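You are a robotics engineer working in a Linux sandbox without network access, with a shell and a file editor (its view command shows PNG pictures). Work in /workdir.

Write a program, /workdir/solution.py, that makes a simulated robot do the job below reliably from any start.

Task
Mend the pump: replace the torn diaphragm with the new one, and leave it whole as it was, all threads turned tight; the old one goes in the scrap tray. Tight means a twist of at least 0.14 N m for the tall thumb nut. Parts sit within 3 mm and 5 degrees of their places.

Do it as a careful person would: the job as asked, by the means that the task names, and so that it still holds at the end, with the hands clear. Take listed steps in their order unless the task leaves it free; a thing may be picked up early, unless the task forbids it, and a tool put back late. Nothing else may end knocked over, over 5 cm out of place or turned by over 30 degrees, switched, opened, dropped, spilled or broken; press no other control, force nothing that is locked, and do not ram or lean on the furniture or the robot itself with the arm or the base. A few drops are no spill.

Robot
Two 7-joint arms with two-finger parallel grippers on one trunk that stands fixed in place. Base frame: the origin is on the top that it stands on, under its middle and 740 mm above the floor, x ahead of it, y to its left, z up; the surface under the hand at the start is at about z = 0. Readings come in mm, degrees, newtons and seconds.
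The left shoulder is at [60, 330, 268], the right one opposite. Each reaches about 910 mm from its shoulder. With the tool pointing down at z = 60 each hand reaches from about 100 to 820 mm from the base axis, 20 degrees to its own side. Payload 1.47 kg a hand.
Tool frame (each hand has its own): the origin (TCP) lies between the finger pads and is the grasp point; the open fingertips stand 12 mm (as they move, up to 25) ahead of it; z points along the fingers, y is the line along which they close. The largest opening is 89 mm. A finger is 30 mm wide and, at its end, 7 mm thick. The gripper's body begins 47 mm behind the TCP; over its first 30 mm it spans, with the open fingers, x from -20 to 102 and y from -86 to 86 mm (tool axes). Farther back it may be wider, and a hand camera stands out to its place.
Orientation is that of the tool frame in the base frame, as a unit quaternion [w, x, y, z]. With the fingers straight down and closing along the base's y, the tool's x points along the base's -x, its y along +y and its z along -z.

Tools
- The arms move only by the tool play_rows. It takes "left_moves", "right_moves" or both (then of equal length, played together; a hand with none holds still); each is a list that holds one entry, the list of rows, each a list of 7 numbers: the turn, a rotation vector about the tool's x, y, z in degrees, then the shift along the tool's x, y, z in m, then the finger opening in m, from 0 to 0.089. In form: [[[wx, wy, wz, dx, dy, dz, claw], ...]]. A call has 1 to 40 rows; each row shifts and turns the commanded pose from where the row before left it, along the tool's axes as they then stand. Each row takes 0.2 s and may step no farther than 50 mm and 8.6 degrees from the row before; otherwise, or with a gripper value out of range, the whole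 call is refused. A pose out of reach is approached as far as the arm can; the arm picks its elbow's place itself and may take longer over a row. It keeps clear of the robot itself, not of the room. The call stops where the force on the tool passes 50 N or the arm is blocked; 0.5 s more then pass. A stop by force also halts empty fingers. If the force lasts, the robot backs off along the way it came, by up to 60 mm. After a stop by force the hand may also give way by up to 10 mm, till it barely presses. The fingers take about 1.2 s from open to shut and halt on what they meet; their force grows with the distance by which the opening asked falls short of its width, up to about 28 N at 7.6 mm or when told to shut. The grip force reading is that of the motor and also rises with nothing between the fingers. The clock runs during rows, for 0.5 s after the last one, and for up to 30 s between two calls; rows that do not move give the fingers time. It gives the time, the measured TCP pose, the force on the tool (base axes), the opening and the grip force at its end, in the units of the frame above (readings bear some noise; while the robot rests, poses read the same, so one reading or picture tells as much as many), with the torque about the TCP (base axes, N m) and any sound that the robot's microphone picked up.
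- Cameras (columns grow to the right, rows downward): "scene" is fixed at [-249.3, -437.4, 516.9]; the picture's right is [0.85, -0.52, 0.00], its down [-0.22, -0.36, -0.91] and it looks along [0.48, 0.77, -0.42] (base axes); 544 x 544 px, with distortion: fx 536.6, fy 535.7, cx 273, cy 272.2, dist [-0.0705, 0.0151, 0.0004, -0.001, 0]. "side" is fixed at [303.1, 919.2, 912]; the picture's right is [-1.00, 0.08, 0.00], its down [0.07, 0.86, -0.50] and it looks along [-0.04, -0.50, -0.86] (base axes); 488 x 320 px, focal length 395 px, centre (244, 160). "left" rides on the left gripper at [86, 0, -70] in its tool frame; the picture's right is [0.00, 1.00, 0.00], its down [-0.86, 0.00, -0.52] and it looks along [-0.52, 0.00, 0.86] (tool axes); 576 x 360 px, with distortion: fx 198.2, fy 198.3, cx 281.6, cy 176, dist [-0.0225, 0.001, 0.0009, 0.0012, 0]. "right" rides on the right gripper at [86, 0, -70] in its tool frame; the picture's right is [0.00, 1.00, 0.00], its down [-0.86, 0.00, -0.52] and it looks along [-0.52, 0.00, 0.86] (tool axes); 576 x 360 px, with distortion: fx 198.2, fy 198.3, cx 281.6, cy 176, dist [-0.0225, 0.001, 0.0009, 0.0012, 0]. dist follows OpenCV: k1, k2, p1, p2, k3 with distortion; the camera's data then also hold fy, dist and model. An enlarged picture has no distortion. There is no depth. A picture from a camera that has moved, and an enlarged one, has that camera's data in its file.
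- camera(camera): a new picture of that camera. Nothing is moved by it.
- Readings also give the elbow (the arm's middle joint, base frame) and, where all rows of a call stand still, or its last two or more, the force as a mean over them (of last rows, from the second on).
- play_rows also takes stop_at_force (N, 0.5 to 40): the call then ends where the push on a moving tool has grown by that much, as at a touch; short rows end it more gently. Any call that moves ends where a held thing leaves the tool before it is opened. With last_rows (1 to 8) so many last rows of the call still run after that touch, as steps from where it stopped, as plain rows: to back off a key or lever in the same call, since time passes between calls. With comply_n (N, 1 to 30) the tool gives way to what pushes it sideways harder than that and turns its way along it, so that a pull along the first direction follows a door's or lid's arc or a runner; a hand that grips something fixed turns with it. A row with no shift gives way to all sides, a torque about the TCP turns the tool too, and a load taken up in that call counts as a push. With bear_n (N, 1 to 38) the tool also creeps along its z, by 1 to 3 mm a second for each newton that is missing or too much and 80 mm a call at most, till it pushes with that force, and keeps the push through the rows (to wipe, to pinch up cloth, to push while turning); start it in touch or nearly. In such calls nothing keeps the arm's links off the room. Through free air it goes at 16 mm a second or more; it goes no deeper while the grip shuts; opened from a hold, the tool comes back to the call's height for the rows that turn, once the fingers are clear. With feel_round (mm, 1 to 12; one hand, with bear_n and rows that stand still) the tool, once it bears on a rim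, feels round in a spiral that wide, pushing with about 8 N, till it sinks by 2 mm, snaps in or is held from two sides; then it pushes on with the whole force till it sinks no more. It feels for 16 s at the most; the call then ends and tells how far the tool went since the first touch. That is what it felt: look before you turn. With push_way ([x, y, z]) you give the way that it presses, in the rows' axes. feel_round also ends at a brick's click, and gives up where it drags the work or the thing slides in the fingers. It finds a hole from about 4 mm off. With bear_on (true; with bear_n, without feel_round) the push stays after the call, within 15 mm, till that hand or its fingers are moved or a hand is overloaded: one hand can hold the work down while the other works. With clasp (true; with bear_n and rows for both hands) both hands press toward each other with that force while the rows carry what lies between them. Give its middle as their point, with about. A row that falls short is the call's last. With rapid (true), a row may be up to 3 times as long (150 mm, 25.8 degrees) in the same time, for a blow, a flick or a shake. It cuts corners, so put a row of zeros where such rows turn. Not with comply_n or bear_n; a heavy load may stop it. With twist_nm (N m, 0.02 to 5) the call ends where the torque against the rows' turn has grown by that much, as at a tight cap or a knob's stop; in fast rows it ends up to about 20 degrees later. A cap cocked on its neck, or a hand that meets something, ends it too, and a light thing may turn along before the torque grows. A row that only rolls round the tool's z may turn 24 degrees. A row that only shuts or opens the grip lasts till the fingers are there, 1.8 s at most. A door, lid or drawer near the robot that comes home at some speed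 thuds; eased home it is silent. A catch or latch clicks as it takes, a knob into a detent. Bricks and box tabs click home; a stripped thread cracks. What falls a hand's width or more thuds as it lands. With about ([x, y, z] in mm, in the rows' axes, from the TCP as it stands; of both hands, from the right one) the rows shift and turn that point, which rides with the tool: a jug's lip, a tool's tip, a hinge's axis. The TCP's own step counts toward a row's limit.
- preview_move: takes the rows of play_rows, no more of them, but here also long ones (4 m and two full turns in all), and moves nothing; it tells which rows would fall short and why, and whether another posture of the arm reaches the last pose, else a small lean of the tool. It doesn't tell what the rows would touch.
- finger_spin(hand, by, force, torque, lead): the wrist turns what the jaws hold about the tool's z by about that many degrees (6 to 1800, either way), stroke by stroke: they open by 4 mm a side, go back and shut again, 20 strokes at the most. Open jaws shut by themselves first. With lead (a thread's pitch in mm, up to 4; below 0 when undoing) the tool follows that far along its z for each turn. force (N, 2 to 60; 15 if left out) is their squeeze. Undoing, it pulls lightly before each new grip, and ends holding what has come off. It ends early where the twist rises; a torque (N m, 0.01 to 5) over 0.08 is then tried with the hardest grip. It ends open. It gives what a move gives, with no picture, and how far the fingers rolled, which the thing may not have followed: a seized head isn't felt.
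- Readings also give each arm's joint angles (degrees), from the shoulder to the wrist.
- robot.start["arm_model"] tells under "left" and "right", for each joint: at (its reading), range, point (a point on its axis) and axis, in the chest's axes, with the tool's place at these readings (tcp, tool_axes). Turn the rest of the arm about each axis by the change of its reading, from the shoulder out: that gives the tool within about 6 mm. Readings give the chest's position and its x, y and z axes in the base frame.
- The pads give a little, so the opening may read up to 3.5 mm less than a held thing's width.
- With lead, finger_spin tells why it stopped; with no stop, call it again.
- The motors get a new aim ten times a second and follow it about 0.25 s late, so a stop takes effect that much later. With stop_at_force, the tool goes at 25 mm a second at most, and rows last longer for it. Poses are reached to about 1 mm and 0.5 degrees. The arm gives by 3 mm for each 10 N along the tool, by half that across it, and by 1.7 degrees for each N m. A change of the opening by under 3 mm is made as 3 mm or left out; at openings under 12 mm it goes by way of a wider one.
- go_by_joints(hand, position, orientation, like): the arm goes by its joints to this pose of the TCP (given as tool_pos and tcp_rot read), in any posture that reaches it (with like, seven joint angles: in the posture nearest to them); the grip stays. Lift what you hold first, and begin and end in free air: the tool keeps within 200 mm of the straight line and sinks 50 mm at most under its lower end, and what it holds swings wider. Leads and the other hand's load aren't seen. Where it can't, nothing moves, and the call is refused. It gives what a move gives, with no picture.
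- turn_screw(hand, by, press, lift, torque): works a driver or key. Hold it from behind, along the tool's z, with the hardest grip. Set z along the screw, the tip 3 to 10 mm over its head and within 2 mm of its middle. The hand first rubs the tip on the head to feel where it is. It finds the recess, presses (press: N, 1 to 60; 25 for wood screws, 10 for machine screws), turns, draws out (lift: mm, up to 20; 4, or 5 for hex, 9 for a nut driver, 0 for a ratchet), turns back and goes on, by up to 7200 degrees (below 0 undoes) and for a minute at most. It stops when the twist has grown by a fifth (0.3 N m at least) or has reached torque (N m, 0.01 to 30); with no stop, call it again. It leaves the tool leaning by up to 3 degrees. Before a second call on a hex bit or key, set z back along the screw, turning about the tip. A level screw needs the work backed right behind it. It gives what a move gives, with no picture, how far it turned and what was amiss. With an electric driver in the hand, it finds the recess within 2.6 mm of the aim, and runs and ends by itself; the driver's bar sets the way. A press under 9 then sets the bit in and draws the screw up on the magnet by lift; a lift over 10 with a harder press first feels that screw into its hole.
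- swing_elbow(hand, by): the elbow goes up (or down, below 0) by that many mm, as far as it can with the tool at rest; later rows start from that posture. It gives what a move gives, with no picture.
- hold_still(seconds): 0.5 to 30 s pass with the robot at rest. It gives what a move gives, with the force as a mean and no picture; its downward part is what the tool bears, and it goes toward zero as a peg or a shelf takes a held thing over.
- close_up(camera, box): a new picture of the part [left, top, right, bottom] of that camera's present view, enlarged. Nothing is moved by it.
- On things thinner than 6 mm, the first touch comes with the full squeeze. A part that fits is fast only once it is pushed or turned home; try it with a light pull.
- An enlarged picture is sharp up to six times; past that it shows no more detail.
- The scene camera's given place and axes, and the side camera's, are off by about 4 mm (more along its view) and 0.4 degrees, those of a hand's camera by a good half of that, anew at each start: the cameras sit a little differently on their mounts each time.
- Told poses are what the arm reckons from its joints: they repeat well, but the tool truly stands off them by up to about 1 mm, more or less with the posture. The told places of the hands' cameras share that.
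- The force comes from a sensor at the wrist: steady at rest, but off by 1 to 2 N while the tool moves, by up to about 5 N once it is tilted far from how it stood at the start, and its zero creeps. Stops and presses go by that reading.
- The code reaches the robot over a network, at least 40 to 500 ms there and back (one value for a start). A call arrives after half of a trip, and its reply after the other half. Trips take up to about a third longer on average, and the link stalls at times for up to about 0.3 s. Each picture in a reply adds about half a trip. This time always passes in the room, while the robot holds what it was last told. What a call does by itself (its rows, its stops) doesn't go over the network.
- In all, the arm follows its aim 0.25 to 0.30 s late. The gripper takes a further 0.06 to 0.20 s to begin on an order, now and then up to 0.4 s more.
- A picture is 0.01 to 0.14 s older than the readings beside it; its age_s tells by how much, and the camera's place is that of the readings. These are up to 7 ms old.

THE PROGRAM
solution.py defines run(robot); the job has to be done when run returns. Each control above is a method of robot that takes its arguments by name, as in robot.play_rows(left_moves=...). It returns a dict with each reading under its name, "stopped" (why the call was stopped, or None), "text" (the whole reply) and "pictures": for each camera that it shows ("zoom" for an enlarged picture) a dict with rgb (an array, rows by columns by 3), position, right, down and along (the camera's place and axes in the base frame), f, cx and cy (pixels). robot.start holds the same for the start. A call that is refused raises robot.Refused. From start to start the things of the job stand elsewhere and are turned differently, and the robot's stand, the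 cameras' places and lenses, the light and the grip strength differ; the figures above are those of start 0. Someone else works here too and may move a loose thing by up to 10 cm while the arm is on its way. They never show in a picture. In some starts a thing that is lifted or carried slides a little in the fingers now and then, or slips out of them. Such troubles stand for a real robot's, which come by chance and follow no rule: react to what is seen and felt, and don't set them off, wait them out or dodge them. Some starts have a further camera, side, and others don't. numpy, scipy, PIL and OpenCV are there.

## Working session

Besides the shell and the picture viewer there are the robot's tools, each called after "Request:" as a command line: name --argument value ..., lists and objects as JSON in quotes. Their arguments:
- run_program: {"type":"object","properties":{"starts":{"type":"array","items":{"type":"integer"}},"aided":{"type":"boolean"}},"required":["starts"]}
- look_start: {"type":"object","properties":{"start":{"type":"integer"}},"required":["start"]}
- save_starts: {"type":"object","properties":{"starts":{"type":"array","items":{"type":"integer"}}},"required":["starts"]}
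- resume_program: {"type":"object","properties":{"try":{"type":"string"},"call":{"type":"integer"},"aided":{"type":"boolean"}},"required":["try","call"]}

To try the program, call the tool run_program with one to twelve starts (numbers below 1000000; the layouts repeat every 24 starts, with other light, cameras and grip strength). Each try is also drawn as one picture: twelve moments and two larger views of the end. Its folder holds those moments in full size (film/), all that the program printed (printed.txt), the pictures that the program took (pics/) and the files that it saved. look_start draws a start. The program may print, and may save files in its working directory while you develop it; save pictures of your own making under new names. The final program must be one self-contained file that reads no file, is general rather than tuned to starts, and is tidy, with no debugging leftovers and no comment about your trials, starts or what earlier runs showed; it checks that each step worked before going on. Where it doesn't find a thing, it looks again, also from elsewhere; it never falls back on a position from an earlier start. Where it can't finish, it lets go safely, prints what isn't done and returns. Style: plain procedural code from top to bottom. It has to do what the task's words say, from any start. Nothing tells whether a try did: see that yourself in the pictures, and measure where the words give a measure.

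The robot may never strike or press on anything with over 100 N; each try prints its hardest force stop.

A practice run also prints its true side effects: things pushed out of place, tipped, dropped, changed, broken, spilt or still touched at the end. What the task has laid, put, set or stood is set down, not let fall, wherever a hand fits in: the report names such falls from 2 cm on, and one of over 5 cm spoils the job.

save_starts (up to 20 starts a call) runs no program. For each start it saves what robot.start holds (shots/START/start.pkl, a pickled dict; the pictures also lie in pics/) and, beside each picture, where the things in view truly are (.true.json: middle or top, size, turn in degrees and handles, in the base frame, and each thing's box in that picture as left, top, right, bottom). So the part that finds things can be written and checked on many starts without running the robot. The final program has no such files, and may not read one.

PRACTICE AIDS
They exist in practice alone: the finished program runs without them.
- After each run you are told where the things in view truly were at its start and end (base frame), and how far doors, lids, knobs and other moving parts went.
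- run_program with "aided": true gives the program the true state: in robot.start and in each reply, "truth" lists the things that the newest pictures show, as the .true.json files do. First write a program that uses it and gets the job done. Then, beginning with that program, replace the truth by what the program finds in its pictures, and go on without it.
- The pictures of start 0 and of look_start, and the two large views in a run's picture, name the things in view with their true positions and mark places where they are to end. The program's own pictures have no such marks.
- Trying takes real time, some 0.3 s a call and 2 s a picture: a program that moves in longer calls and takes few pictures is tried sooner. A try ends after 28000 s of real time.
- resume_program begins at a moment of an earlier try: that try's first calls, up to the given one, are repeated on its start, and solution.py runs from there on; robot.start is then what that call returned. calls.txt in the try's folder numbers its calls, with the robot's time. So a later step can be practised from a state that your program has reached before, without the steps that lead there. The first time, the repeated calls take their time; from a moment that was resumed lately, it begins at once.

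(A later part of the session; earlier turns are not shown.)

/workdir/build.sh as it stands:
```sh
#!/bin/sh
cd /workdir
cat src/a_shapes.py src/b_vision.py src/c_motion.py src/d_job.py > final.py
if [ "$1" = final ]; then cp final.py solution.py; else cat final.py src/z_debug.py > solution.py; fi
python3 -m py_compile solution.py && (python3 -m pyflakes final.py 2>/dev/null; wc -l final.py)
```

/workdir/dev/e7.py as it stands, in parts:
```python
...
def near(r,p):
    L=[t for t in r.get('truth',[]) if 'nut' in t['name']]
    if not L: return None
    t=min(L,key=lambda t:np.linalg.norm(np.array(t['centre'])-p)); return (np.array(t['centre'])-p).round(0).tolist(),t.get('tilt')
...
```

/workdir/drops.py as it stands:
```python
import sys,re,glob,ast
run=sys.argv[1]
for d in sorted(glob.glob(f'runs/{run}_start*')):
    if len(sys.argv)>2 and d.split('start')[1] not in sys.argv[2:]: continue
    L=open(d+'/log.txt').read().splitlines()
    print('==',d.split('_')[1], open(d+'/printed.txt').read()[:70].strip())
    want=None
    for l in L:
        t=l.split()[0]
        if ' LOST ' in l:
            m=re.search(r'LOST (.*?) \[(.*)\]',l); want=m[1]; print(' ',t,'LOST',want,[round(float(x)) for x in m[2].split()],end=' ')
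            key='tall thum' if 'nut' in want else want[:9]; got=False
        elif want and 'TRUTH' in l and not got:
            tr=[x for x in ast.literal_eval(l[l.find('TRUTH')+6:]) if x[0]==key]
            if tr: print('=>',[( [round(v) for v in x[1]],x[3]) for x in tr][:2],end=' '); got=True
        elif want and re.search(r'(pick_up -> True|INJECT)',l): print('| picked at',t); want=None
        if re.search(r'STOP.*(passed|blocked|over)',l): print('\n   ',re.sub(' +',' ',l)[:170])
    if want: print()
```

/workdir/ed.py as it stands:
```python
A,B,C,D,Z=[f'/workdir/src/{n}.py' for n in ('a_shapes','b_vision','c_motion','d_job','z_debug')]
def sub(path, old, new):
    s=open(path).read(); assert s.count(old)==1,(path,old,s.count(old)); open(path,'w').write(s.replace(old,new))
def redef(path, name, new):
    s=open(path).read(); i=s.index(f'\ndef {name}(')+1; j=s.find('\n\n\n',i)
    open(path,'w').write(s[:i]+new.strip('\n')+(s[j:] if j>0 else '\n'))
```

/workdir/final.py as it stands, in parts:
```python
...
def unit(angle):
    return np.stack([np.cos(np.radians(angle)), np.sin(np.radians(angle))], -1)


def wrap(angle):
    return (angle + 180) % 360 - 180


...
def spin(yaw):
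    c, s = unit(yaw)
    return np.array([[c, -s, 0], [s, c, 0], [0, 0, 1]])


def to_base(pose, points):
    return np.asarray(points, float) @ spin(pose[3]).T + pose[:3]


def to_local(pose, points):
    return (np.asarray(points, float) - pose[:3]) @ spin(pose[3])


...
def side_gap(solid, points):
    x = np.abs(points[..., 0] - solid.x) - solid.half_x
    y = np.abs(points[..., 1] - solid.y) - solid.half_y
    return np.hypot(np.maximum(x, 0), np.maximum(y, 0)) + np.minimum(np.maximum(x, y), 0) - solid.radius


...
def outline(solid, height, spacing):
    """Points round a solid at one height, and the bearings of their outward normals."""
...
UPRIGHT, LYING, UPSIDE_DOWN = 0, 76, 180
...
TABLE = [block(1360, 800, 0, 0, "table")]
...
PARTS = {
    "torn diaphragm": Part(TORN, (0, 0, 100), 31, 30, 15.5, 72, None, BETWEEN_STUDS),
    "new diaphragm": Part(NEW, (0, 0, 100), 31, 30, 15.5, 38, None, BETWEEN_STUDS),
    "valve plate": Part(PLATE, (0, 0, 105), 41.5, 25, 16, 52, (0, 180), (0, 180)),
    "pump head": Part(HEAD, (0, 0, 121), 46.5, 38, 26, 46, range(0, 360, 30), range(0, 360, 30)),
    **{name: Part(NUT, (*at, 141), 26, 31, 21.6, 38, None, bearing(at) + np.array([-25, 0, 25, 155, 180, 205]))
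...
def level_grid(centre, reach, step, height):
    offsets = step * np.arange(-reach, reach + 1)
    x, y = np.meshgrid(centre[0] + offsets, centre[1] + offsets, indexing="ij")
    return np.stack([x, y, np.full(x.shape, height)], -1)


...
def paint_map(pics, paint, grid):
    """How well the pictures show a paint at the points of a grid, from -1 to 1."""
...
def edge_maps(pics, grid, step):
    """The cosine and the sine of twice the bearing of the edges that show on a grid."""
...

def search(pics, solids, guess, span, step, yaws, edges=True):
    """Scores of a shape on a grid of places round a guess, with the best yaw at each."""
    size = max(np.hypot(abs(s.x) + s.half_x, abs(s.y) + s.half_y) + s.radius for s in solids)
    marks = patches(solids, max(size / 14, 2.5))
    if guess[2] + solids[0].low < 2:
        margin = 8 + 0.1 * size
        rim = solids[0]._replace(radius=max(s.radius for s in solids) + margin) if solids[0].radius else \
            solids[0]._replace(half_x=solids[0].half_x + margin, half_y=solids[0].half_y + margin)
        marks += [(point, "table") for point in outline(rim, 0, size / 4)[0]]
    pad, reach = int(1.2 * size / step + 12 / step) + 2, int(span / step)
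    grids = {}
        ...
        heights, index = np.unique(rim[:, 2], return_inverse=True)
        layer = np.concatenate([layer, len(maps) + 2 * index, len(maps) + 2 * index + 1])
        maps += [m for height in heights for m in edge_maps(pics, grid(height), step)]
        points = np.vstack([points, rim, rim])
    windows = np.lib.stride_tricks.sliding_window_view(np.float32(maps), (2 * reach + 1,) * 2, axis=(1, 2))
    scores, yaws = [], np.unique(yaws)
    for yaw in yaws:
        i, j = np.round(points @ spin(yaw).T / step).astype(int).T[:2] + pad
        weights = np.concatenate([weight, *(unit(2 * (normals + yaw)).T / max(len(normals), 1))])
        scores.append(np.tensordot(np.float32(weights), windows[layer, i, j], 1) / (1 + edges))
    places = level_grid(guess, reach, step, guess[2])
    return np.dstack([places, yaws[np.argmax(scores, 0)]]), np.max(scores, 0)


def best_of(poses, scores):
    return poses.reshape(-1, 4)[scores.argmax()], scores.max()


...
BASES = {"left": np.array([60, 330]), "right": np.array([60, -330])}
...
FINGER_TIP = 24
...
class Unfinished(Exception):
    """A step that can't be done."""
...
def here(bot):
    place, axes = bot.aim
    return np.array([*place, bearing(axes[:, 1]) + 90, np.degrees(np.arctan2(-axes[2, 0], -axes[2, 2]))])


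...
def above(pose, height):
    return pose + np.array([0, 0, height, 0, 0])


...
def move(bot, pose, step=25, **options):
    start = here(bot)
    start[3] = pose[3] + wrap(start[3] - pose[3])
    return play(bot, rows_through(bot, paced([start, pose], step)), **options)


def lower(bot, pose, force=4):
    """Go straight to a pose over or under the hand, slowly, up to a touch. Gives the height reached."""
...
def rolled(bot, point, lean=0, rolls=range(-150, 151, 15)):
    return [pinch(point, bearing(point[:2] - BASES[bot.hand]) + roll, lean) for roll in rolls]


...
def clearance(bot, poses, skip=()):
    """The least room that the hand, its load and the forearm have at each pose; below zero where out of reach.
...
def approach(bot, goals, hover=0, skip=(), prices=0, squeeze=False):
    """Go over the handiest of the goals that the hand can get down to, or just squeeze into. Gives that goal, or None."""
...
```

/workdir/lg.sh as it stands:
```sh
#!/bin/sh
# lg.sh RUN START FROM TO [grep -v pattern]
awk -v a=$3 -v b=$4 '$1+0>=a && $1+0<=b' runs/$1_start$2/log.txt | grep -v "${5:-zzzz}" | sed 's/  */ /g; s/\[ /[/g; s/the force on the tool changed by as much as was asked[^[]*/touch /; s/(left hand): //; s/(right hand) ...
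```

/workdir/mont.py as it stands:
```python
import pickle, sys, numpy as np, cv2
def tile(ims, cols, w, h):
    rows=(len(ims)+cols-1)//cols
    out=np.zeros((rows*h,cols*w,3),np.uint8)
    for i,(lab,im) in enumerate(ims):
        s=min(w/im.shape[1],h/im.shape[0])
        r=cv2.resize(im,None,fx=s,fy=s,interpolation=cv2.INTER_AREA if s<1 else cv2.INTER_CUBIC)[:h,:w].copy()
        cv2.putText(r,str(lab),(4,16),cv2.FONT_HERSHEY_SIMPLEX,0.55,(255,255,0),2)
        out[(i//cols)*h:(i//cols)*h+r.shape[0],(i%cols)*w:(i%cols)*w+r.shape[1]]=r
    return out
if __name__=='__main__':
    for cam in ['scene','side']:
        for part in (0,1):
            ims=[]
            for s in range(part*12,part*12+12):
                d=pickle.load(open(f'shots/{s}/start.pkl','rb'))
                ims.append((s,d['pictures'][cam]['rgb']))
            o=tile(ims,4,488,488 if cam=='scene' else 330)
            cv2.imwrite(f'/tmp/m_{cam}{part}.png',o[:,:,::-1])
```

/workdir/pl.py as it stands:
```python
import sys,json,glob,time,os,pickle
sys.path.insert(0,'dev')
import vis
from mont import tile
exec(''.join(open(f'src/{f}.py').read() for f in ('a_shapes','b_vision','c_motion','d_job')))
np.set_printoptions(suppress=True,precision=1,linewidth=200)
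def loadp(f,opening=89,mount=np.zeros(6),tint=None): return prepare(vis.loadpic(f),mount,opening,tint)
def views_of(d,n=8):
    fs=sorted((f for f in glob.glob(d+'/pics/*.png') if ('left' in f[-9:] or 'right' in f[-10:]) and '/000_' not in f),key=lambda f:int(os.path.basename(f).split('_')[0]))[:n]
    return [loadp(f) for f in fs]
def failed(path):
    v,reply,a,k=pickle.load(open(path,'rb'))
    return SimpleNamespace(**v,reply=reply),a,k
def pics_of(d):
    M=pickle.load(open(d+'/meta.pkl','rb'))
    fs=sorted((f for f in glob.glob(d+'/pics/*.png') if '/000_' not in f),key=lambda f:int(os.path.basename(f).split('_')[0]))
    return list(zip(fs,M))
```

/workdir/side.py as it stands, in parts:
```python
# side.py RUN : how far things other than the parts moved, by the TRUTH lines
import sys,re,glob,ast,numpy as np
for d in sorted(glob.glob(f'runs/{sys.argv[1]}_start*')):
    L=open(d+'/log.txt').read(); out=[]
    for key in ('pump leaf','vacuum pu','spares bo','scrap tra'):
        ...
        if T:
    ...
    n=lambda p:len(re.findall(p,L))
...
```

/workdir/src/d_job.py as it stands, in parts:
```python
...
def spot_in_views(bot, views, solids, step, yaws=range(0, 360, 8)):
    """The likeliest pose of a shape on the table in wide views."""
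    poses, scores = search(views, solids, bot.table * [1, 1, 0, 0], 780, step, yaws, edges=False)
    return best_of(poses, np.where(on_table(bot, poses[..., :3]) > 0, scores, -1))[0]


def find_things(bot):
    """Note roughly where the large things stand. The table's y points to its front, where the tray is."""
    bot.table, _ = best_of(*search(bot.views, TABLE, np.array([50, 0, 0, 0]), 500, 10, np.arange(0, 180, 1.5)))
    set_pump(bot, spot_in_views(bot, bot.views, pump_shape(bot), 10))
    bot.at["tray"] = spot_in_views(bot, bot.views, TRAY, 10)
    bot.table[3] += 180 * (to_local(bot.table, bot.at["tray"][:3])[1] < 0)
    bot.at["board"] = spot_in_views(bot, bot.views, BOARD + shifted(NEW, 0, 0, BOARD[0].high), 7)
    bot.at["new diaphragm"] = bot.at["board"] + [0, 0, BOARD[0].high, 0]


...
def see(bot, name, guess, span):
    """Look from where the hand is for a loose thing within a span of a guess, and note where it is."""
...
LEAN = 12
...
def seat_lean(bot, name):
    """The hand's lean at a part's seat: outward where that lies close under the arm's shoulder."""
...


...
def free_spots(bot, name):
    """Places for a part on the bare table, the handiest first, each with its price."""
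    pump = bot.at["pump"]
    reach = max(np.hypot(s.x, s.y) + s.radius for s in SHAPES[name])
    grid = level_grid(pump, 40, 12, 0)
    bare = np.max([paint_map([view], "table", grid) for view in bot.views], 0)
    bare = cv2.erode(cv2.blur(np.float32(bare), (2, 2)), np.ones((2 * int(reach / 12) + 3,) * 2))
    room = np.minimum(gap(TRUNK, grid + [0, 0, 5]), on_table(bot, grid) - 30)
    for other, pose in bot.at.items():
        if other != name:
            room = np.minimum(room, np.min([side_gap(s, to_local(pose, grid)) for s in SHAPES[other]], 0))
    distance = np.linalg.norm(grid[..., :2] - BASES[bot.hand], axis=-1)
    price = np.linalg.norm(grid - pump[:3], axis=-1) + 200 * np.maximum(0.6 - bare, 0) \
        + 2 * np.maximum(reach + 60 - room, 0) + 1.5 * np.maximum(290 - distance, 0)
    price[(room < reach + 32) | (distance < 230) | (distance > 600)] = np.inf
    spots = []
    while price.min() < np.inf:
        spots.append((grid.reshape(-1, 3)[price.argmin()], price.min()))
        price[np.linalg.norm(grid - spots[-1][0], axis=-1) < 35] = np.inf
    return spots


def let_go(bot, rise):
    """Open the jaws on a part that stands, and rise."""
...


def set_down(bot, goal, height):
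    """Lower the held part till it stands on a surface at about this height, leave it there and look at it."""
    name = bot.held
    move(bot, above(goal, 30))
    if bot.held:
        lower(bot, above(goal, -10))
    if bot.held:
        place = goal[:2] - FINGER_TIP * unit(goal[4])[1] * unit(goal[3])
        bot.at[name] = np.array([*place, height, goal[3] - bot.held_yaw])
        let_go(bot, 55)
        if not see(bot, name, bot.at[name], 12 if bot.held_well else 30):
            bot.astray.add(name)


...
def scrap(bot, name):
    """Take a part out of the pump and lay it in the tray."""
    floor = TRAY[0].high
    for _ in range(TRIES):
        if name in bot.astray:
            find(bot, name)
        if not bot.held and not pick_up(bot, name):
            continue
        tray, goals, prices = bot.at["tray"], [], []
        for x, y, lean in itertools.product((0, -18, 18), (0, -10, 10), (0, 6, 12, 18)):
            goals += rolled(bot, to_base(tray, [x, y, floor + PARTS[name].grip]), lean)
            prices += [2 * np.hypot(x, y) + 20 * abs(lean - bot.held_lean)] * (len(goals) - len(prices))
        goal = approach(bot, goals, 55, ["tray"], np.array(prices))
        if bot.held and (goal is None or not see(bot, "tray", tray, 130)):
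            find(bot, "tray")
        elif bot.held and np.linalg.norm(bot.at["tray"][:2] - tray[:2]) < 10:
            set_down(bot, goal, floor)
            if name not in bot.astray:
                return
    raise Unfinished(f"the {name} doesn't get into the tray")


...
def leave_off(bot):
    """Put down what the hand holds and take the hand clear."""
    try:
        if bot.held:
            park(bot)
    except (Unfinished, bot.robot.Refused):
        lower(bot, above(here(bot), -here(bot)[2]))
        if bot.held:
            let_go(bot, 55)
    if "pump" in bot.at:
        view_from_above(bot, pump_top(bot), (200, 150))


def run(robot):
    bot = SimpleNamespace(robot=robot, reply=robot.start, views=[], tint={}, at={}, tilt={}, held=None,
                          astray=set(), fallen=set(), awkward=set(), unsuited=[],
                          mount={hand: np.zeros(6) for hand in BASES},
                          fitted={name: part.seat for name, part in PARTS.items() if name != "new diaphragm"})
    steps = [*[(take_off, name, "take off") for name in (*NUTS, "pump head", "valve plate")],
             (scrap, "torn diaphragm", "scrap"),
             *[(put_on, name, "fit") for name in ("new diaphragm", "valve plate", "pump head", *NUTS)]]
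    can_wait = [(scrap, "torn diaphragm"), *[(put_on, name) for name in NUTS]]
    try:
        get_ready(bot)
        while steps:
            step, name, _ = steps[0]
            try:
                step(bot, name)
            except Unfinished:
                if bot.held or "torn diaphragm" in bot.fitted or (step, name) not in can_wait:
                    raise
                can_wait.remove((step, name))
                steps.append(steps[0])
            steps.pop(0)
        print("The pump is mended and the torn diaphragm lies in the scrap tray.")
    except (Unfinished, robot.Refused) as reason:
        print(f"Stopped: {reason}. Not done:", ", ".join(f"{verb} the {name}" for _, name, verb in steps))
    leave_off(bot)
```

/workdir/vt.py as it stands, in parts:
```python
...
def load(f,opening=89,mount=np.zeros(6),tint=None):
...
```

```bash
cd /workdir; python3 side.py 027; python3 drops.py 027 2453 2464 2452 | cut -c1-190 | head; t=$(grep "> take_off valve" runs/027_start2453/log.txt | head -1 | awk '{print $1}'); W=250 ./lg.sh 027 2453 $t $(python3 -c "print($t+40)") "refine\|locate " | head -24
```

```text
027_start2448 0 lost 0 blocked 0 short 0 unscrew 3 fasten 3 insert 6 look 3
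027_start2449 1 lost 0 blocked 0 short 1 unscrew 3 fasten 3 insert 7 look 3
027_start2450 2 lost 1 blocked 0 short 0 unscrew 3 fasten 3 insert 6 look 5
027_start2452 4 lost 1 blocked 0 short 0 unscrew 3 fasten 0 insert 1 look 19
027_start2453 5 lost 2 blocked 0 short 0 unscrew 3 fasten 0 insert 0 look 6
027_start2454 6 lost 0 blocked 0 short 0 unscrew 3 fasten 3 insert 6 look 3
027_start2455 7 lost 0 blocked 0 short 2 unscrew 3 fasten 3 insert 6 look 3
027_start2456 8 lost 0 blocked 0 short 0 unscrew 3 fasten 3 insert 6 look 4
027_start2457 9 lost 1 blocked 0 short 0 unscrew 3 fasten 3 insert 6 look 7 spares bo [ 2. -1.  0.] scrap tra [2. 1. 0.]
027_start2463 15 lost 0 blocked 0 short 0 unscrew 3 fasten 3 insert 6 look 3
027_start2464 16 lost 2 blocked 0 short 0 unscrew 3 fasten 0 insert 2 look 5
027_start2469 21 lost 0 blocked 0 short 0 unscrew 3 fasten 3 insert 6 look 3
== start2452 Stopped: the new diaphragm doesn't go into its place. Not done: fit th
  511.4 LOST new diaphragm [263, 222, 203] => [([192, 245, 7], 180)] 
== start2453 Stopped: the valve plate isn't found. Not done: take off the valve pla
  403.3 LOST third nut [265, 7, 174] => [([-8, 55, 10], 76)] | picked at 478.0
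  481.3 LOST pump head [278, 45, 193] => [([267, 21, 36], 20)] | picked at 496.1
== start2464 Stopped: the pump head doesn't go into its place. Not done: fit the pu
  422.0 LOST pump head [148, -494, 133] => [([197, -470, 18], 0)] | picked at 445.8
  733.5 LOST pump head [8, 146, 78] | picked at 745.8
 483.0 approach -> [247.56 19.49 180. 40. 0. ] 
 483.0 pic call 245 at [247.3 19.7 180.2] roll -22 elb -7 TRUTH [('pump head', [267.0, 21.0, 36.0], 60.0, 20), ('tall thum', [313.0, 39.0, 15.0], -81.0, 20)]
 483.0 look_for -> True 
 483.0 take_off -> None cpu2.1
 483.0 > take_off valve plate
 483.0 > pick_up valve plate
 488.1 approach <(2, 5)> 70 [0. 0.] False -> [156.95 -40.72 147.07 79.54 0. ] 
 488.1 pic call 249 at [157.2 -41.2 217.2] roll 8 elb -19
 492.5 lower [157.25 -40.61 147.15 79.62 0. ] 5 -> 146.90 
 496.1 pick_up -> True 
 496.1 > park
 502.5 approach 30 -> [445.25 91.39 41.5 62.57 0. ] cpu1.4
 506.0 lower [445.25 91.39 31.5 62.57 0. ] -> 31.50 
 507.1 HEARD heard: thud
 508.6 HEARD heard: thud
 508.6 pic call 260 at [445.6 91.1 86. ] roll 15 elb 33 TRUTH [('valve pla', [431.0, 92.0, -726.0], 60.0, 0)]
 508.6 park -> None cpu1.6
 508.6 > look_for valve plate
 511.0 approach -> [425.25 56.75 180. 60. 0. ] 
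 511.0 pic call 263 at [425.4 57.3 180.7] roll 13 elb 20
 516.1 approach -> [414.61 117.1 180. 320. 0. ] 
 516.1 pic call 266 at [414.5 117.5 180.5] roll -92 elb 45 TRUTH [('torn diap', [157.0, -40.0, 107.0], 80.0, 0)]
 521.5 STRAIGHT -30 -> [51. 22. 0. 97. -0. 62. 92.]
```

```bash
cd /workdir; t=$(grep "> put_on pump head" runs/027_start2464/log.txt | head -1 | awk '{print $1}'); W=170 ./lg.sh 027 2464 $t $(python3 -c "print($t+30)") "refine\|locate " | head -16;  t=$(grep "> put_on new" runs/027_start2452/log.txt | head -1 | awk '{print $1}'); W=170 ./lg.sh 027 2452 $t $(python3 -c "print($t+30)") "refine\|locate " | head -16
```

```text
 552.2 insert -> None cpu1.3
 552.2 put_on -> None cpu2.0
 552.2 > put_on pump head
 552.2 > pick_up pump head
 560.9 STRAIGHT -26 -> [-8. -35. 7. 169. -4. 56. -38.]
 564.1 approach <(48, 5)> 55 <(48,)> False -> [194.39 -470.16 48.05 4.7 12. ] 
 564.1 pic call 325 at [195.3 -471.2 103.1] roll 51 elb -41 TRUTH [('valve pla', [158.0, -95.0, 119.0], 106.0, 0)]
 567.6 lower [194.21 -470.08 48.05 3.79 12. ] 5 -> 47.70 
 570.4 pick_up -> True cpu1.0
 570.4 > park
 479.0 pic call 251 at [433.3 587.4 90.8] roll 75 elb -14 TRUTH [('torn diap', [434.0, 589.0, 11.0], -39.0, 0)]
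 479.0 scrap -> None cpu1.8
 479.0 > put_on new diaphragm
 479.0 > pick_up new diaphragm
 489.6 STRAIGHT 22 -> [65. -63. 3. 175. 3. 68. 95.]
 493.8 approach <(96, 5)> 55 <(96,)> False -> [-130.7 124.25 49. 338. 0. ] cpu1.7
 496.0 STRAIGHT 30 -> [128. -26. 5. 164. 3. 42. 108.]
 496.0 pic call 266 at [-130.6 124.7 104.4] roll 111 elb -11
 499.6 lower [-131.42 124.32 49. 338. 0. ] 5 -> 48.50 
 502.2 pick_up -> True cpu1.9
 502.2 > insert
```

```bash
cd /workdir; cat > t12.py <<'E'
exec(open('pl.py').read())
from multiprocessing import Pool
tb=json.load(open('tables.json'))
def one(d):
    k=int(d.split('start')[1])%24; t=np.array(tb[str(k)],float)
    V=views_of(d,8)
    poses,scores=search(V,TABLE,np.array([50,0,0,0]),500,10,np.arange(0,180,1.5))
    p,s=best_of(poses,scores); e=to_local(t,p[:3])[:2]; a=(p[3]-t[3]+90)%180-90
    return d[5:],k,e.round(),round(a,1),round(float(s),2)
if __name__=='__main__':
  ds=sorted(glob.glob('runs/02[04567]*'))
  with Pool(2) as P: R=P.map(one,ds)
  print(len(R),'scores',np.percentile([r[4] for r in R],[0,10,50,100]))
  for r in R:
    if abs(r[2][1])>15 or abs(r[2][0])>60 or abs(r[3])>2: print(*r)
E
time OMP_NUM_THREADS=1 python3 t12.py; W=170 ./lg.sh 027 2464 570 760 "refine\|locate " | head -24
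```

```text
58 scores [0.3 0.3 0.3 0.4]
020_start0 0 [-7. 21.] 1.5 0.34
024_start1032 0 [-7. 21.] 1.5 0.33
027_start2449 1 [ -0. -20.] 0.0 0.35
027_start2453 5 [   0. -460.] -19.5 0.31
027_start2457 9 [ -7. -21.] 0.0 0.31
 570.4 pick_up -> True cpu1.0
 570.4 > park
 582.9 STRAIGHT 25 -> [2. -0. 25. 143. 4. 49. 10.]
 590.7 STRAIGHT 41 -> [51. 4. 9. 128. 8. 58. 32.]
 594.6 approach 30 -> [7.35 145.85 48.05 21.89 12. ] cpu5.4
 597.9 STOP row 9 touch [7.4 146.5 48.4] F [-0.4 0.5 -2.2] T 0.0 w 25.9
 597.9 lower [7.35 145.85 38.05 21.89 12. ] -> 48.40 
 600.5 pic call 347 at [7.2 146.3 103.5] roll -74 elb -39 TRUTH [('pump head', [9.0, 148.0, 18.0], 22.0, 0)]
 600.5 park -> None cpu5.7
 600.5 > pick_up pump head
 603.0 STRAIGHT 24 -> [87. 14. 5. 121. 13. 50. 61.]
 604.5 approach <(48, 5)> 55 <(48,)> False -> [6.12 145.78 48.05 21.94 12. ] 
 604.5 pic call 352 at [6.3 145.6 103.3] roll -75 elb -15
 608.0 lower [6.26 146. 48.05 21.97 12. ] 5 -> 47.80 
 610.7 pick_up -> True 
 610.7 > park
 611.8 approach 30 -> [7.35 145.85 48.05 21.89 12. ] 
 615.3 STOP row 11 touch [7.3 146.5 48.1] F [-0.1 0.3 -2. ] T 0.01 w 25.9
 615.3 lower [7.35 145.85 38.05 21.89 12. ] -> 48.10 
 617.7 pic call 363 at [7.6 146.3 103.8] roll -74 elb -16 TRUTH [('pump head', [10.0, 148.0, 18.0], 22.0, 0)]
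 617.7 park -> None 
 617.7 > pick_up pump head
 619.2 approach <(48, 5)> 55 <(48,)> False -> [7.03 146.01 48.05 21.73 12. ] 
 619.2 pic call 366 at [7.3 146.3 103.3] roll -75 elb -17
real	0m18.081s
user	0m30.237s
sys	0m1.362s
```

```bash
cd /workdir; cat > /tmp/m.py <<'E'
exec(open('pl.py').read())
from PIL import Image
V=views_of('runs/027_start2453',12); t=np.array([-60,-280,0,90.])
g=level_grid((50,0),110,10,0); m=paint_map(V[:8],'table',g); m2=paint_map(V,'table',g)
def im(m):
    a=cv2.cvtColor(np.uint8(np.clip((m+0.4)/1.4,0,1)*255),cv2.COLOR_GRAY2RGB); c=to_base(t,[[-680,-400,0],[680,-400,0],[680,400,0],[-680,400,0]])
    cv2.polylines(a,[np.int32((c[:,1::-1]-[0,50])/10+110)],True,(255,0,0),1); return cv2.resize(a,(400,400))
top=np.hstack([im(m),im(m2),np.zeros((400,400,3),np.uint8)])
bot_=np.vstack([np.hstack([cv2.resize(v['rgb'],(300,188)) for v in V[r:r+4]]) for r in (0,4,8)])
Image.fromarray(np.vstack([top,bot_])).save('/tmp/a.png'); print([v['table'].round(2).tolist() for v in V])
E
python3 /tmp/m.py
```

```text
[[5.139999866485596, 0.09000000357627869, -0.1599999964237213, -4.440000057220459], [5.230000019073486, 0.07000000029802322, -0.1599999964237213, -4.199999809265137], [5.159999847412109, 0.07000000029802322, -0.1599999964237213, -4.059999942779541], [5.190000057220459, 0.07000000029802322, -0.1599999964237213, -4.050000190734863], [5.079999923706055, 0.05999999865889549, -0.15000000596046448, -4.320000171661377], [4.900000095367432, 0.05000000074505806, -0.15000000596046448, -3.700000047683716], [5.019999980926514, 0.05000000074505806, -0.15000000596046448, -3.7899999618530273], [5.0, 0.05000000074505806, -0.11999999731779099, -4.460000038146973], [5.050000190734863, 0.05000000074505806, -0.15000000596046448, -4.070000171661377], [4.96999979019165,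 0.05000000074505806, -0.15000000596046448, -3.609999895095825], [5.079999923706055, 0.05000000074505806, -0.15000000596046448, -3.9200000762939453], [5.059999942779541, 0.05999999865889549, -0.15000000596046448, -4.369999885559082]]
```

View /tmp/a.png

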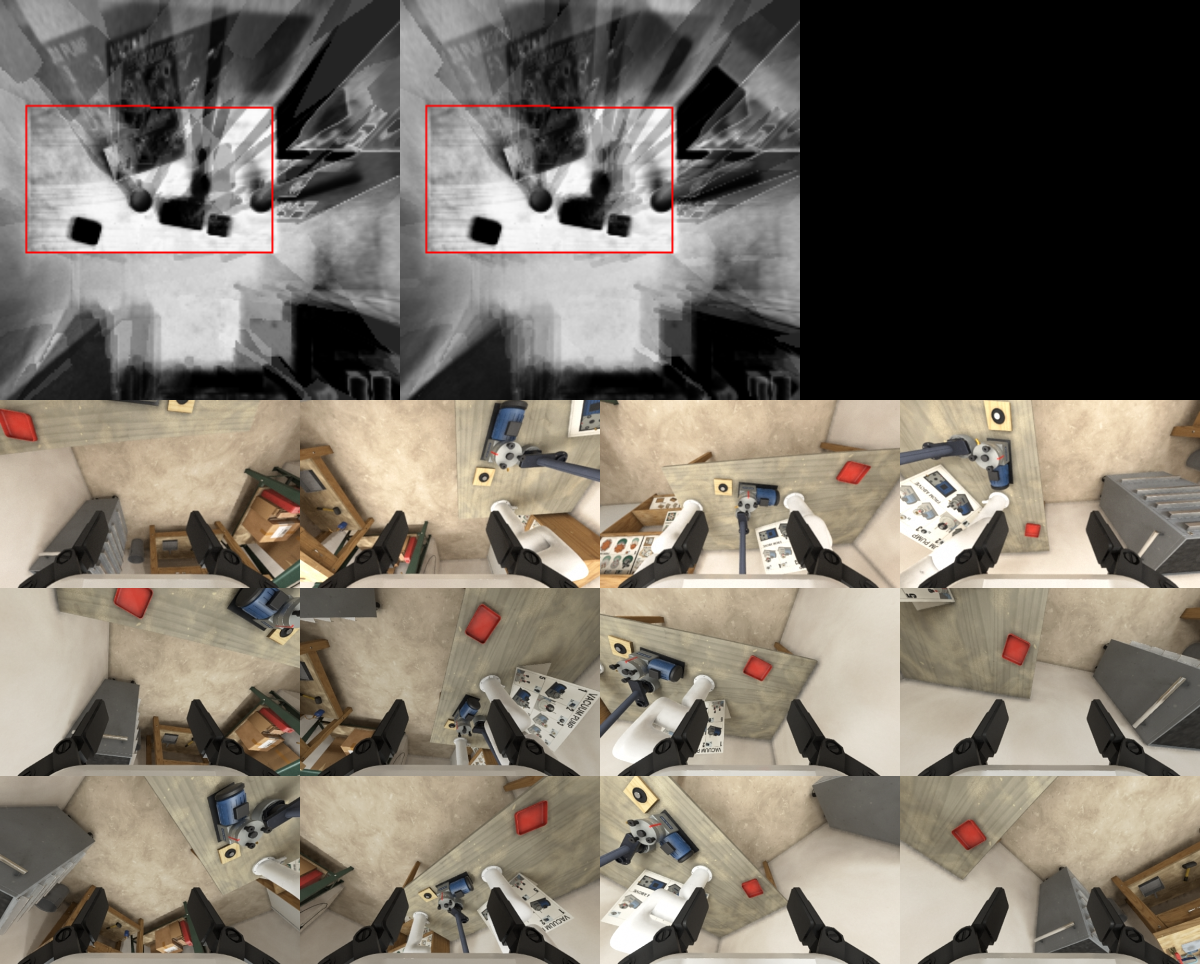

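```bash
cd /workdir; cat > t12.py <<'E'
exec(open('pl.py').read())
from multiprocessing import Pool
tb=json.load(open('tables.json'))
def table_scores(V,inner,outer,edge):
    # separable score on the grid of yaws
    out={}
    g=level_grid((50,0),140,10,0); P=np.float32(paint_map(V,'table',g)); E=np.float32(edge_maps(V,g,10))
    E5=None
    rim,normals=outline(TABLE[0],0,10)
    t=np.concatenate([[[x,s*400,0] for x in np.arange(-660,661,30) for s in(-1,1)],[[s*680,y,0] for y in np.arange(-380,381,30) for s in(-1,1)]]).astype(float)
    n=np.where(np.abs(t[:,1])==400,90*np.sign(t[:,1]),90-90*np.sign(t[:,0])); N=np.column_stack([unit(n),0*n])
    inside=level_grid((0,0),12,55,0).reshape(-1,3); inside=inside[side_gap(TABLE[0],inside)<-10]
    W=lambda m:np.lib.stride_tricks.sliding_window_view(m,(101,101))
    def at(m,pts,yaw,w=None):
        i,j=np.round(pts@spin(yaw).T/10).astype(int).T[:2]+90
        return np.tensordot(np.float32(np.full(len(pts),1/len(pts)) if w is None else w/len(pts)),W(m)[i,j],1)
    yaws=np.arange(0,180,1.5); R=[]
    places=level_grid((50,0),50,10,0)
    for y in yaws:
        u=unit(2*(n+y))
        feet=np.max([side_gap(TABLE[0],(np.append(b,0)-places)@spin(y)) for b in BASES.values()],0)<-30
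        R.append([at(P,inside,y),at(P,t-25*N,y)-at(P,t+25*N,y),at(E[0],t,y,u[:,0])+at(E[1],t,y,u[:,1]),feet])
    return places,yaws,np.array(R)
def one(d):
    k=int(d.split('start')[1])%24; t=np.array(tb[str(k)],float)
    V=views_of(d,8)
    if len(V)<8: return None
    places,yaws,R=table_scores(V,1,1,1)
    e=to_local(t,places); near=(np.abs(e[...,1])<45)&(np.abs(e[...,0])<80); near=near[None]&(np.abs((yaws-t[3]+90)%180-90)<4)[:,None,None]
    res=[]
    for w in WS:
        S=np.tensordot(w[:3],R[:,:3],(0,1))-9*w[3]*(1-R[:,3]); res.append(S[near].max()/S[~near].max())
    return d[5:],np.round(res,2)
WS=np.array([[1,0,1,0],[1,0,1,1],[0,0,1,1],[0,1,0,1],[0,1,1,1],[0,1,2,1],[.3,1,2,1],[.3,0,2,1],[0,1,2,0]])
if __name__=='__main__':
  ds=sorted(glob.glob('runs/02[04567]*')+glob.glob('runs/01[2-6]*'))
  with Pool(2) as P: R=[r for r in P.map(one,ds) if r]
  A=np.array([r[1] for r in R]); np.set_printoptions(precision=2); print(len(R)); print(np.percentile(A,[0,3,10,50],axis=0))
  for r in R:
    if r[1][5]<1.12: print(*r)
E
time OMP_NUM_THREADS=1 python3 t12.py | head -20
```

```text
96
[[0.99 1.02 1.13 0.83 1.1  1.16 1.12 1.14 1.16]
 [1.   1.05 1.32 0.89 1.15 1.25 1.19 1.25 1.24]
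 [1.06 1.08 1.38 1.02 1.22 1.33 1.25 1.28 1.29]
 [1.12 1.14 1.49 1.24 1.44 1.51 1.4  1.38 1.44]]
real	0m36.570s
user	1m4.364s
sys	0m2.608s
```

```bash
cd /workdir; cat > /tmp/e.py <<'E'
exec(open('/workdir/ed.py').read())
sub(B,'''def search(pics, solids, guess, span, step, yaws, edges=True):
    """Scores of a shape on a grid of places round a guess, with the best yaw at each."""
''','''def search(pics, solids, guess, span, step, yaws, edges=1):
    """Scores of a shape on a grid of places round a guess, with the best yaw at each. Edges weigh so much against colours."""
''')
sub(B,'*(unit(2 * (normals + yaw)).T / max(len(normals), 1))])','*(edges * unit(2 * (normals + yaw)).T / max(len(normals), 1))])')
sub(D,'edges=False','edges=0')
E
python3 /tmp/e.py; cat > t12.py <<'E'
exec(open('pl.py').read())
from multiprocessing import Pool
tb=json.load(open('tables.json'))
def one(d):
    k=int(d.split('start')[1])%24; t=np.array(tb[str(k)],float)
    V=views_of(d,8)
    if len(V)<8: return None
    res=[]
    for w in (4,8,20):
        poses,S=search(V,TABLE,np.array([50,0,0,0]),500,10,np.arange(0,180,1.5),w)
        e=to_local(t,poses[...,:3]); near=(np.abs(e[...,1])<45)&(np.abs(e[...,0])<80)&(np.abs((poses[...,3]-t[3]+90)%180-90)<4)
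        off=np.array(list(BASES.values()))[:,None,None]-poses[...,:2]
        across=np.abs((off*unit(poses[...,3]+90)).sum(-1)).max(0); along=np.abs((off*unit(poses[...,3])).sum(-1)).max(0)
        S2=np.where((across<370)&(along<650),S,-1)
        p,_=best_of(poses,S2); 
        res+=[S[near].max()/S[~near].max(),S2[near].max()/S2[~near].max(),*np.abs(to_local(t,p[:3])[:2])]
    return d[5:],np.round(res,2)
if __name__=='__main__':
  ds=sorted(glob.glob('runs/02[04567]*')+glob.glob('runs/01[2-6]*'))
  with Pool(2) as P: R=[r for r in P.map(one,ds) if r]
  A=np.array([r[1] for r in R]); np.set_printoptions(precision=2); print(len(R)); print(np.percentile(A,[0,3,10,50,90,100],axis=0))
E
time OMP_NUM_THREADS=1 python3 t12.py | head -20
```

```text
96
[[ 1.07  1.12  0.    0.    1.01  1.13  0.    0.    0.96  1.13  0.    0.  ]
 [ 1.14  1.16  0.    0.    1.09  1.17  0.    0.    1.05  1.18  0.    0.  ]
 [ 1.17  1.19  0.    0.    1.18  1.22  0.    0.    1.15  1.25  0.    0.  ]
 [ 1.27  1.29  0.37  0.    1.31  1.36  0.37  0.    1.35  1.43  0.37  0.  ]
 [ 1.36  1.38 10.   14.14  1.44  1.49 10.   14.14  1.5   1.58 10.   14.14]
 [ 1.43  1.45 20.   21.21  1.52  1.58 20.   21.21  1.59  1.69 20.   21.21]]
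real	0m56.025s
user	1m41.278s
sys	0m1.214s
```

```bash
cd /workdir; cat > /tmp/e.py <<'E'
exec(open('/workdir/ed.py').read())
sub(D,'''def find_things(bot):
''','''def find_table(bot):
    """The table's pose, mainly by its edges, since the floor may look alike. Both arms stand on it."""
    poses, scores = search(bot.views, TABLE, np.array([50, 0, 0, 0]), 500, 10, np.arange(0, 180, 1.5), edges=8)
    feet = np.column_stack([list(BASES.values()), [0, 0]])
    fitting = [side_gap(TABLE[0], to_local(pose, feet)).max() < -30 for pose in poses.reshape(-1, 4)]
    return best_of(poses, np.where(fitting, scores.ravel(), -1))[0]


def find_things(bot):
''')
sub(D,'''    bot.table, _ = best_of(*search(bot.views, TABLE, np.array([50, 0, 0, 0]), 500, 10, np.arange(0, 180, 1.5)))
''','''    bot.table = find_table(bot)
''')
sub(D,'''    price[(room < reach + 32)''','''    price += sum(200 * (np.linalg.norm(grid - spot, axis=-1) < 100) for other, spot in bot.parked if other == name)
    price[(room < reach + 32)''')
redef(D,'set_down','''def set_down(bot, goal, height):
    """Lower the held part to a surface at about this height. If it is felt to stand, leave it there and look at it."""
    name = bot.held
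    move(bot, above(goal, 30))
    if bot.held and lower(bot, above(goal, -14)) < goal[2] - 10:
        move(bot, above(goal, 30))
    elif bot.held:
        place = goal[:2] - FINGER_TIP * unit(goal[4])[1] * unit(goal[3])
        bot.at[name] = np.array([*place, height, goal[3] - bot.held_yaw])
        let_go(bot, 55)
        if not see(bot, name, bot.at[name], 12 if bot.held_well else 30):
            bot.astray.add(name)
''')
redef(D,'park','''def parking_poses(bot):
    """Hand poses, with prices, that put the held part on the table where it can be gripped properly afterwards.

    A fallen nut is tipped onto its foot, or else laid so that it can be.
    """
    name, lying, goals, prices = bot.held, bot.tilt.get(bot.held) == LYING, [], []
    ways = [(roll, bot.held_lean, 2 * abs(wrap(roll - bot.held_yaw)) * lying) for roll in range(-135, 136, 30)]
    if bot.tips:
        ways = [(roll, bot.held_lean - LYING + short, 10 * short + 5 * abs(roll))
                for roll in (0, -20, 20) for short in (0, 5, 10)] + [(*way[:2], 2000 + way[2]) for way in ways]
    for (spot, price), (roll, lean, extra) in itertools.product(free_spots(bot, name), ways):
        goals += rolled(bot, spot + [0, 0, PARTS[name].grip], lean, [roll])
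        cramped = max(400 - np.linalg.norm(spot[:2] - BASES[bot.hand]), 0) * (lean < -2 * LEAN)
        prices.append(price + extra + 5 * cramped)
    goals = np.reshape(goals, (-1, 5))
    proper = goals * [1, 1, 0, 1, 0] + [0, 0, PARTS[name].grip + 2, 0, seat_lean(bot, name)]
    return goals, prices + 20 * np.maximum(10 - clearance(bot, proper), 0) * (not bot.held_well)


def park(bot):
    """Put the held part on the table, best not where it has been put before."""
    name = bot.held
    for _ in range(5):
        goals, prices = parking_poses(bot)
        goal = approach(bot, goals, 30, prices=prices) if len(goals) else None
        if goal is not None:
            bot.parked.append((name, goal[:3] * [1, 1, 0]))
            set_down(bot, goal, 0)
        if not bot.held:
            return
    raise Unfinished(f"there is no place to put the {name}")
''')
sub(D,'''            if name not in bot.astray:
                return
''','''            if not bot.held and name not in bot.astray:
                return
''')
sub(D,'''        lower(bot, above(here(bot), -here(bot)[2]))
        if bot.held:
            let_go(bot, 55)
''','''        if lower(bot, above(here(bot), -here(bot)[2])) > 10 and bot.held:
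            let_go(bot, 55)
''')
sub(D,'unsuited=[],','unsuited=[], parked=[],')
E
python3 /tmp/e.py; ./build.sh; cat > /tmp/l.py <<'E'
import re,glob,numpy as np
out=[]
for d in sorted(glob.glob('runs/02[02-57]*')):
    L=open(d+'/log.txt').read().splitlines()
    for i,l in enumerate(L):
        m=re.search(r'lower \[(.*?)\] -> ([\d.]+)',l)
        if m:
            g=np.array(m[1].split(),float); out.append((float(m[2])-g[2]-10,d[5:],l.split()[0],g.round(),'STOP' in L[i-1]))
e=np.array([o[0] for o in out]); print(len(e),np.percentile(e,[0,1,5,50,95,100]))
for o in sorted(out,key=lambda o:o[0])[:8]: print(*o)
E
python3 /tmp/l.py
```

```text
1542 final.py
460 [-10.      -6.7     -6.2     -0.1      6.1045  55.6   ]
-10.0 027_start2453 506.0 [445.  91.  32.  63.   0.] False
-7.200000000000003 020_start6 382.6 [345. 385.  42.  26.   0.] True
-6.899999999999999 023_start1032 590.0 [383. 601.  31.  40.   0.] True
-6.800000000000001 022_start9 520.5 [-59. 128.  27. -16.   0.] True
-6.700000000000003 020_start17 435.3 [357. 471.  38. -50.   0.] True
-6.700000000000003 022_start3 519.6 [339. 392.  42.  88.   0.] True
-6.700000000000003 023_start1031 782.4 [525. 421.  42.  86.   0.] True
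-6.649999999999999 022_start23 626.0 [461. 619.  33.  36.  12.] True
```

```bash
cd /workdir; W=200 ./lg.sh 020 6 372 386 "refine\|locate " | head -8; W=200 ./lg.sh 022 9 516 524 "refine\|locate " | head -6;
```

```text
 373.9 pick_up -> True 
 373.9 > park
 379.5 approach 30 -> [345.15 385.08 46.5 25.93 0. ] 
 382.6 STOP row 7 touch [346.1 384.5 45.3] F [0.1 -0.3 -2.7] T 0.0 w 25.6
 382.6 lower [345.15 385.08 42.5 25.93 0. ] -> 45.30 
 385.3 pic call 175 at [345.6 384.6 101.4] roll 15 elb 65 TRUTH [('pump head', [353.0, 381.0, 18.0], -34.0, 0)]
 385.3 park -> None 
 385.3 take_off -> None cpu1.1
 517.6 approach 30 -> [-59.1 128.23 31. -15.55 0. ] cpu10.5
 520.5 STOP row 6 touch [-58.7 128.8 30.2] F [0. 0.3 -0.2] T 0.01 w 15.6
 520.5 lower [-59.1 128.23 27. -15.55 0. ] -> 30.20 
 523.1 pic call 263 at [-58.9 127.9 85.2] roll 105 elb -75 TRUTH [('new diaph', [-59.0, 129.0, 7.0], -107.0, 0)]
 523.1 park -> None cpu10.8
 523.1 > pick_up new diaphragm
```

```bash
cd /workdir; cat > /tmp/e.py <<'E'
exec(open('/workdir/ed.py').read())
sub(D,'lower(bot, above(goal, -14)) < goal[2] - 10','lower(bot, above(goal, -10)) < goal[2] - 7')
E
python3 /tmp/e.py; ./build.sh; cp -r src src_v5
```

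```text
1542 final.py
```

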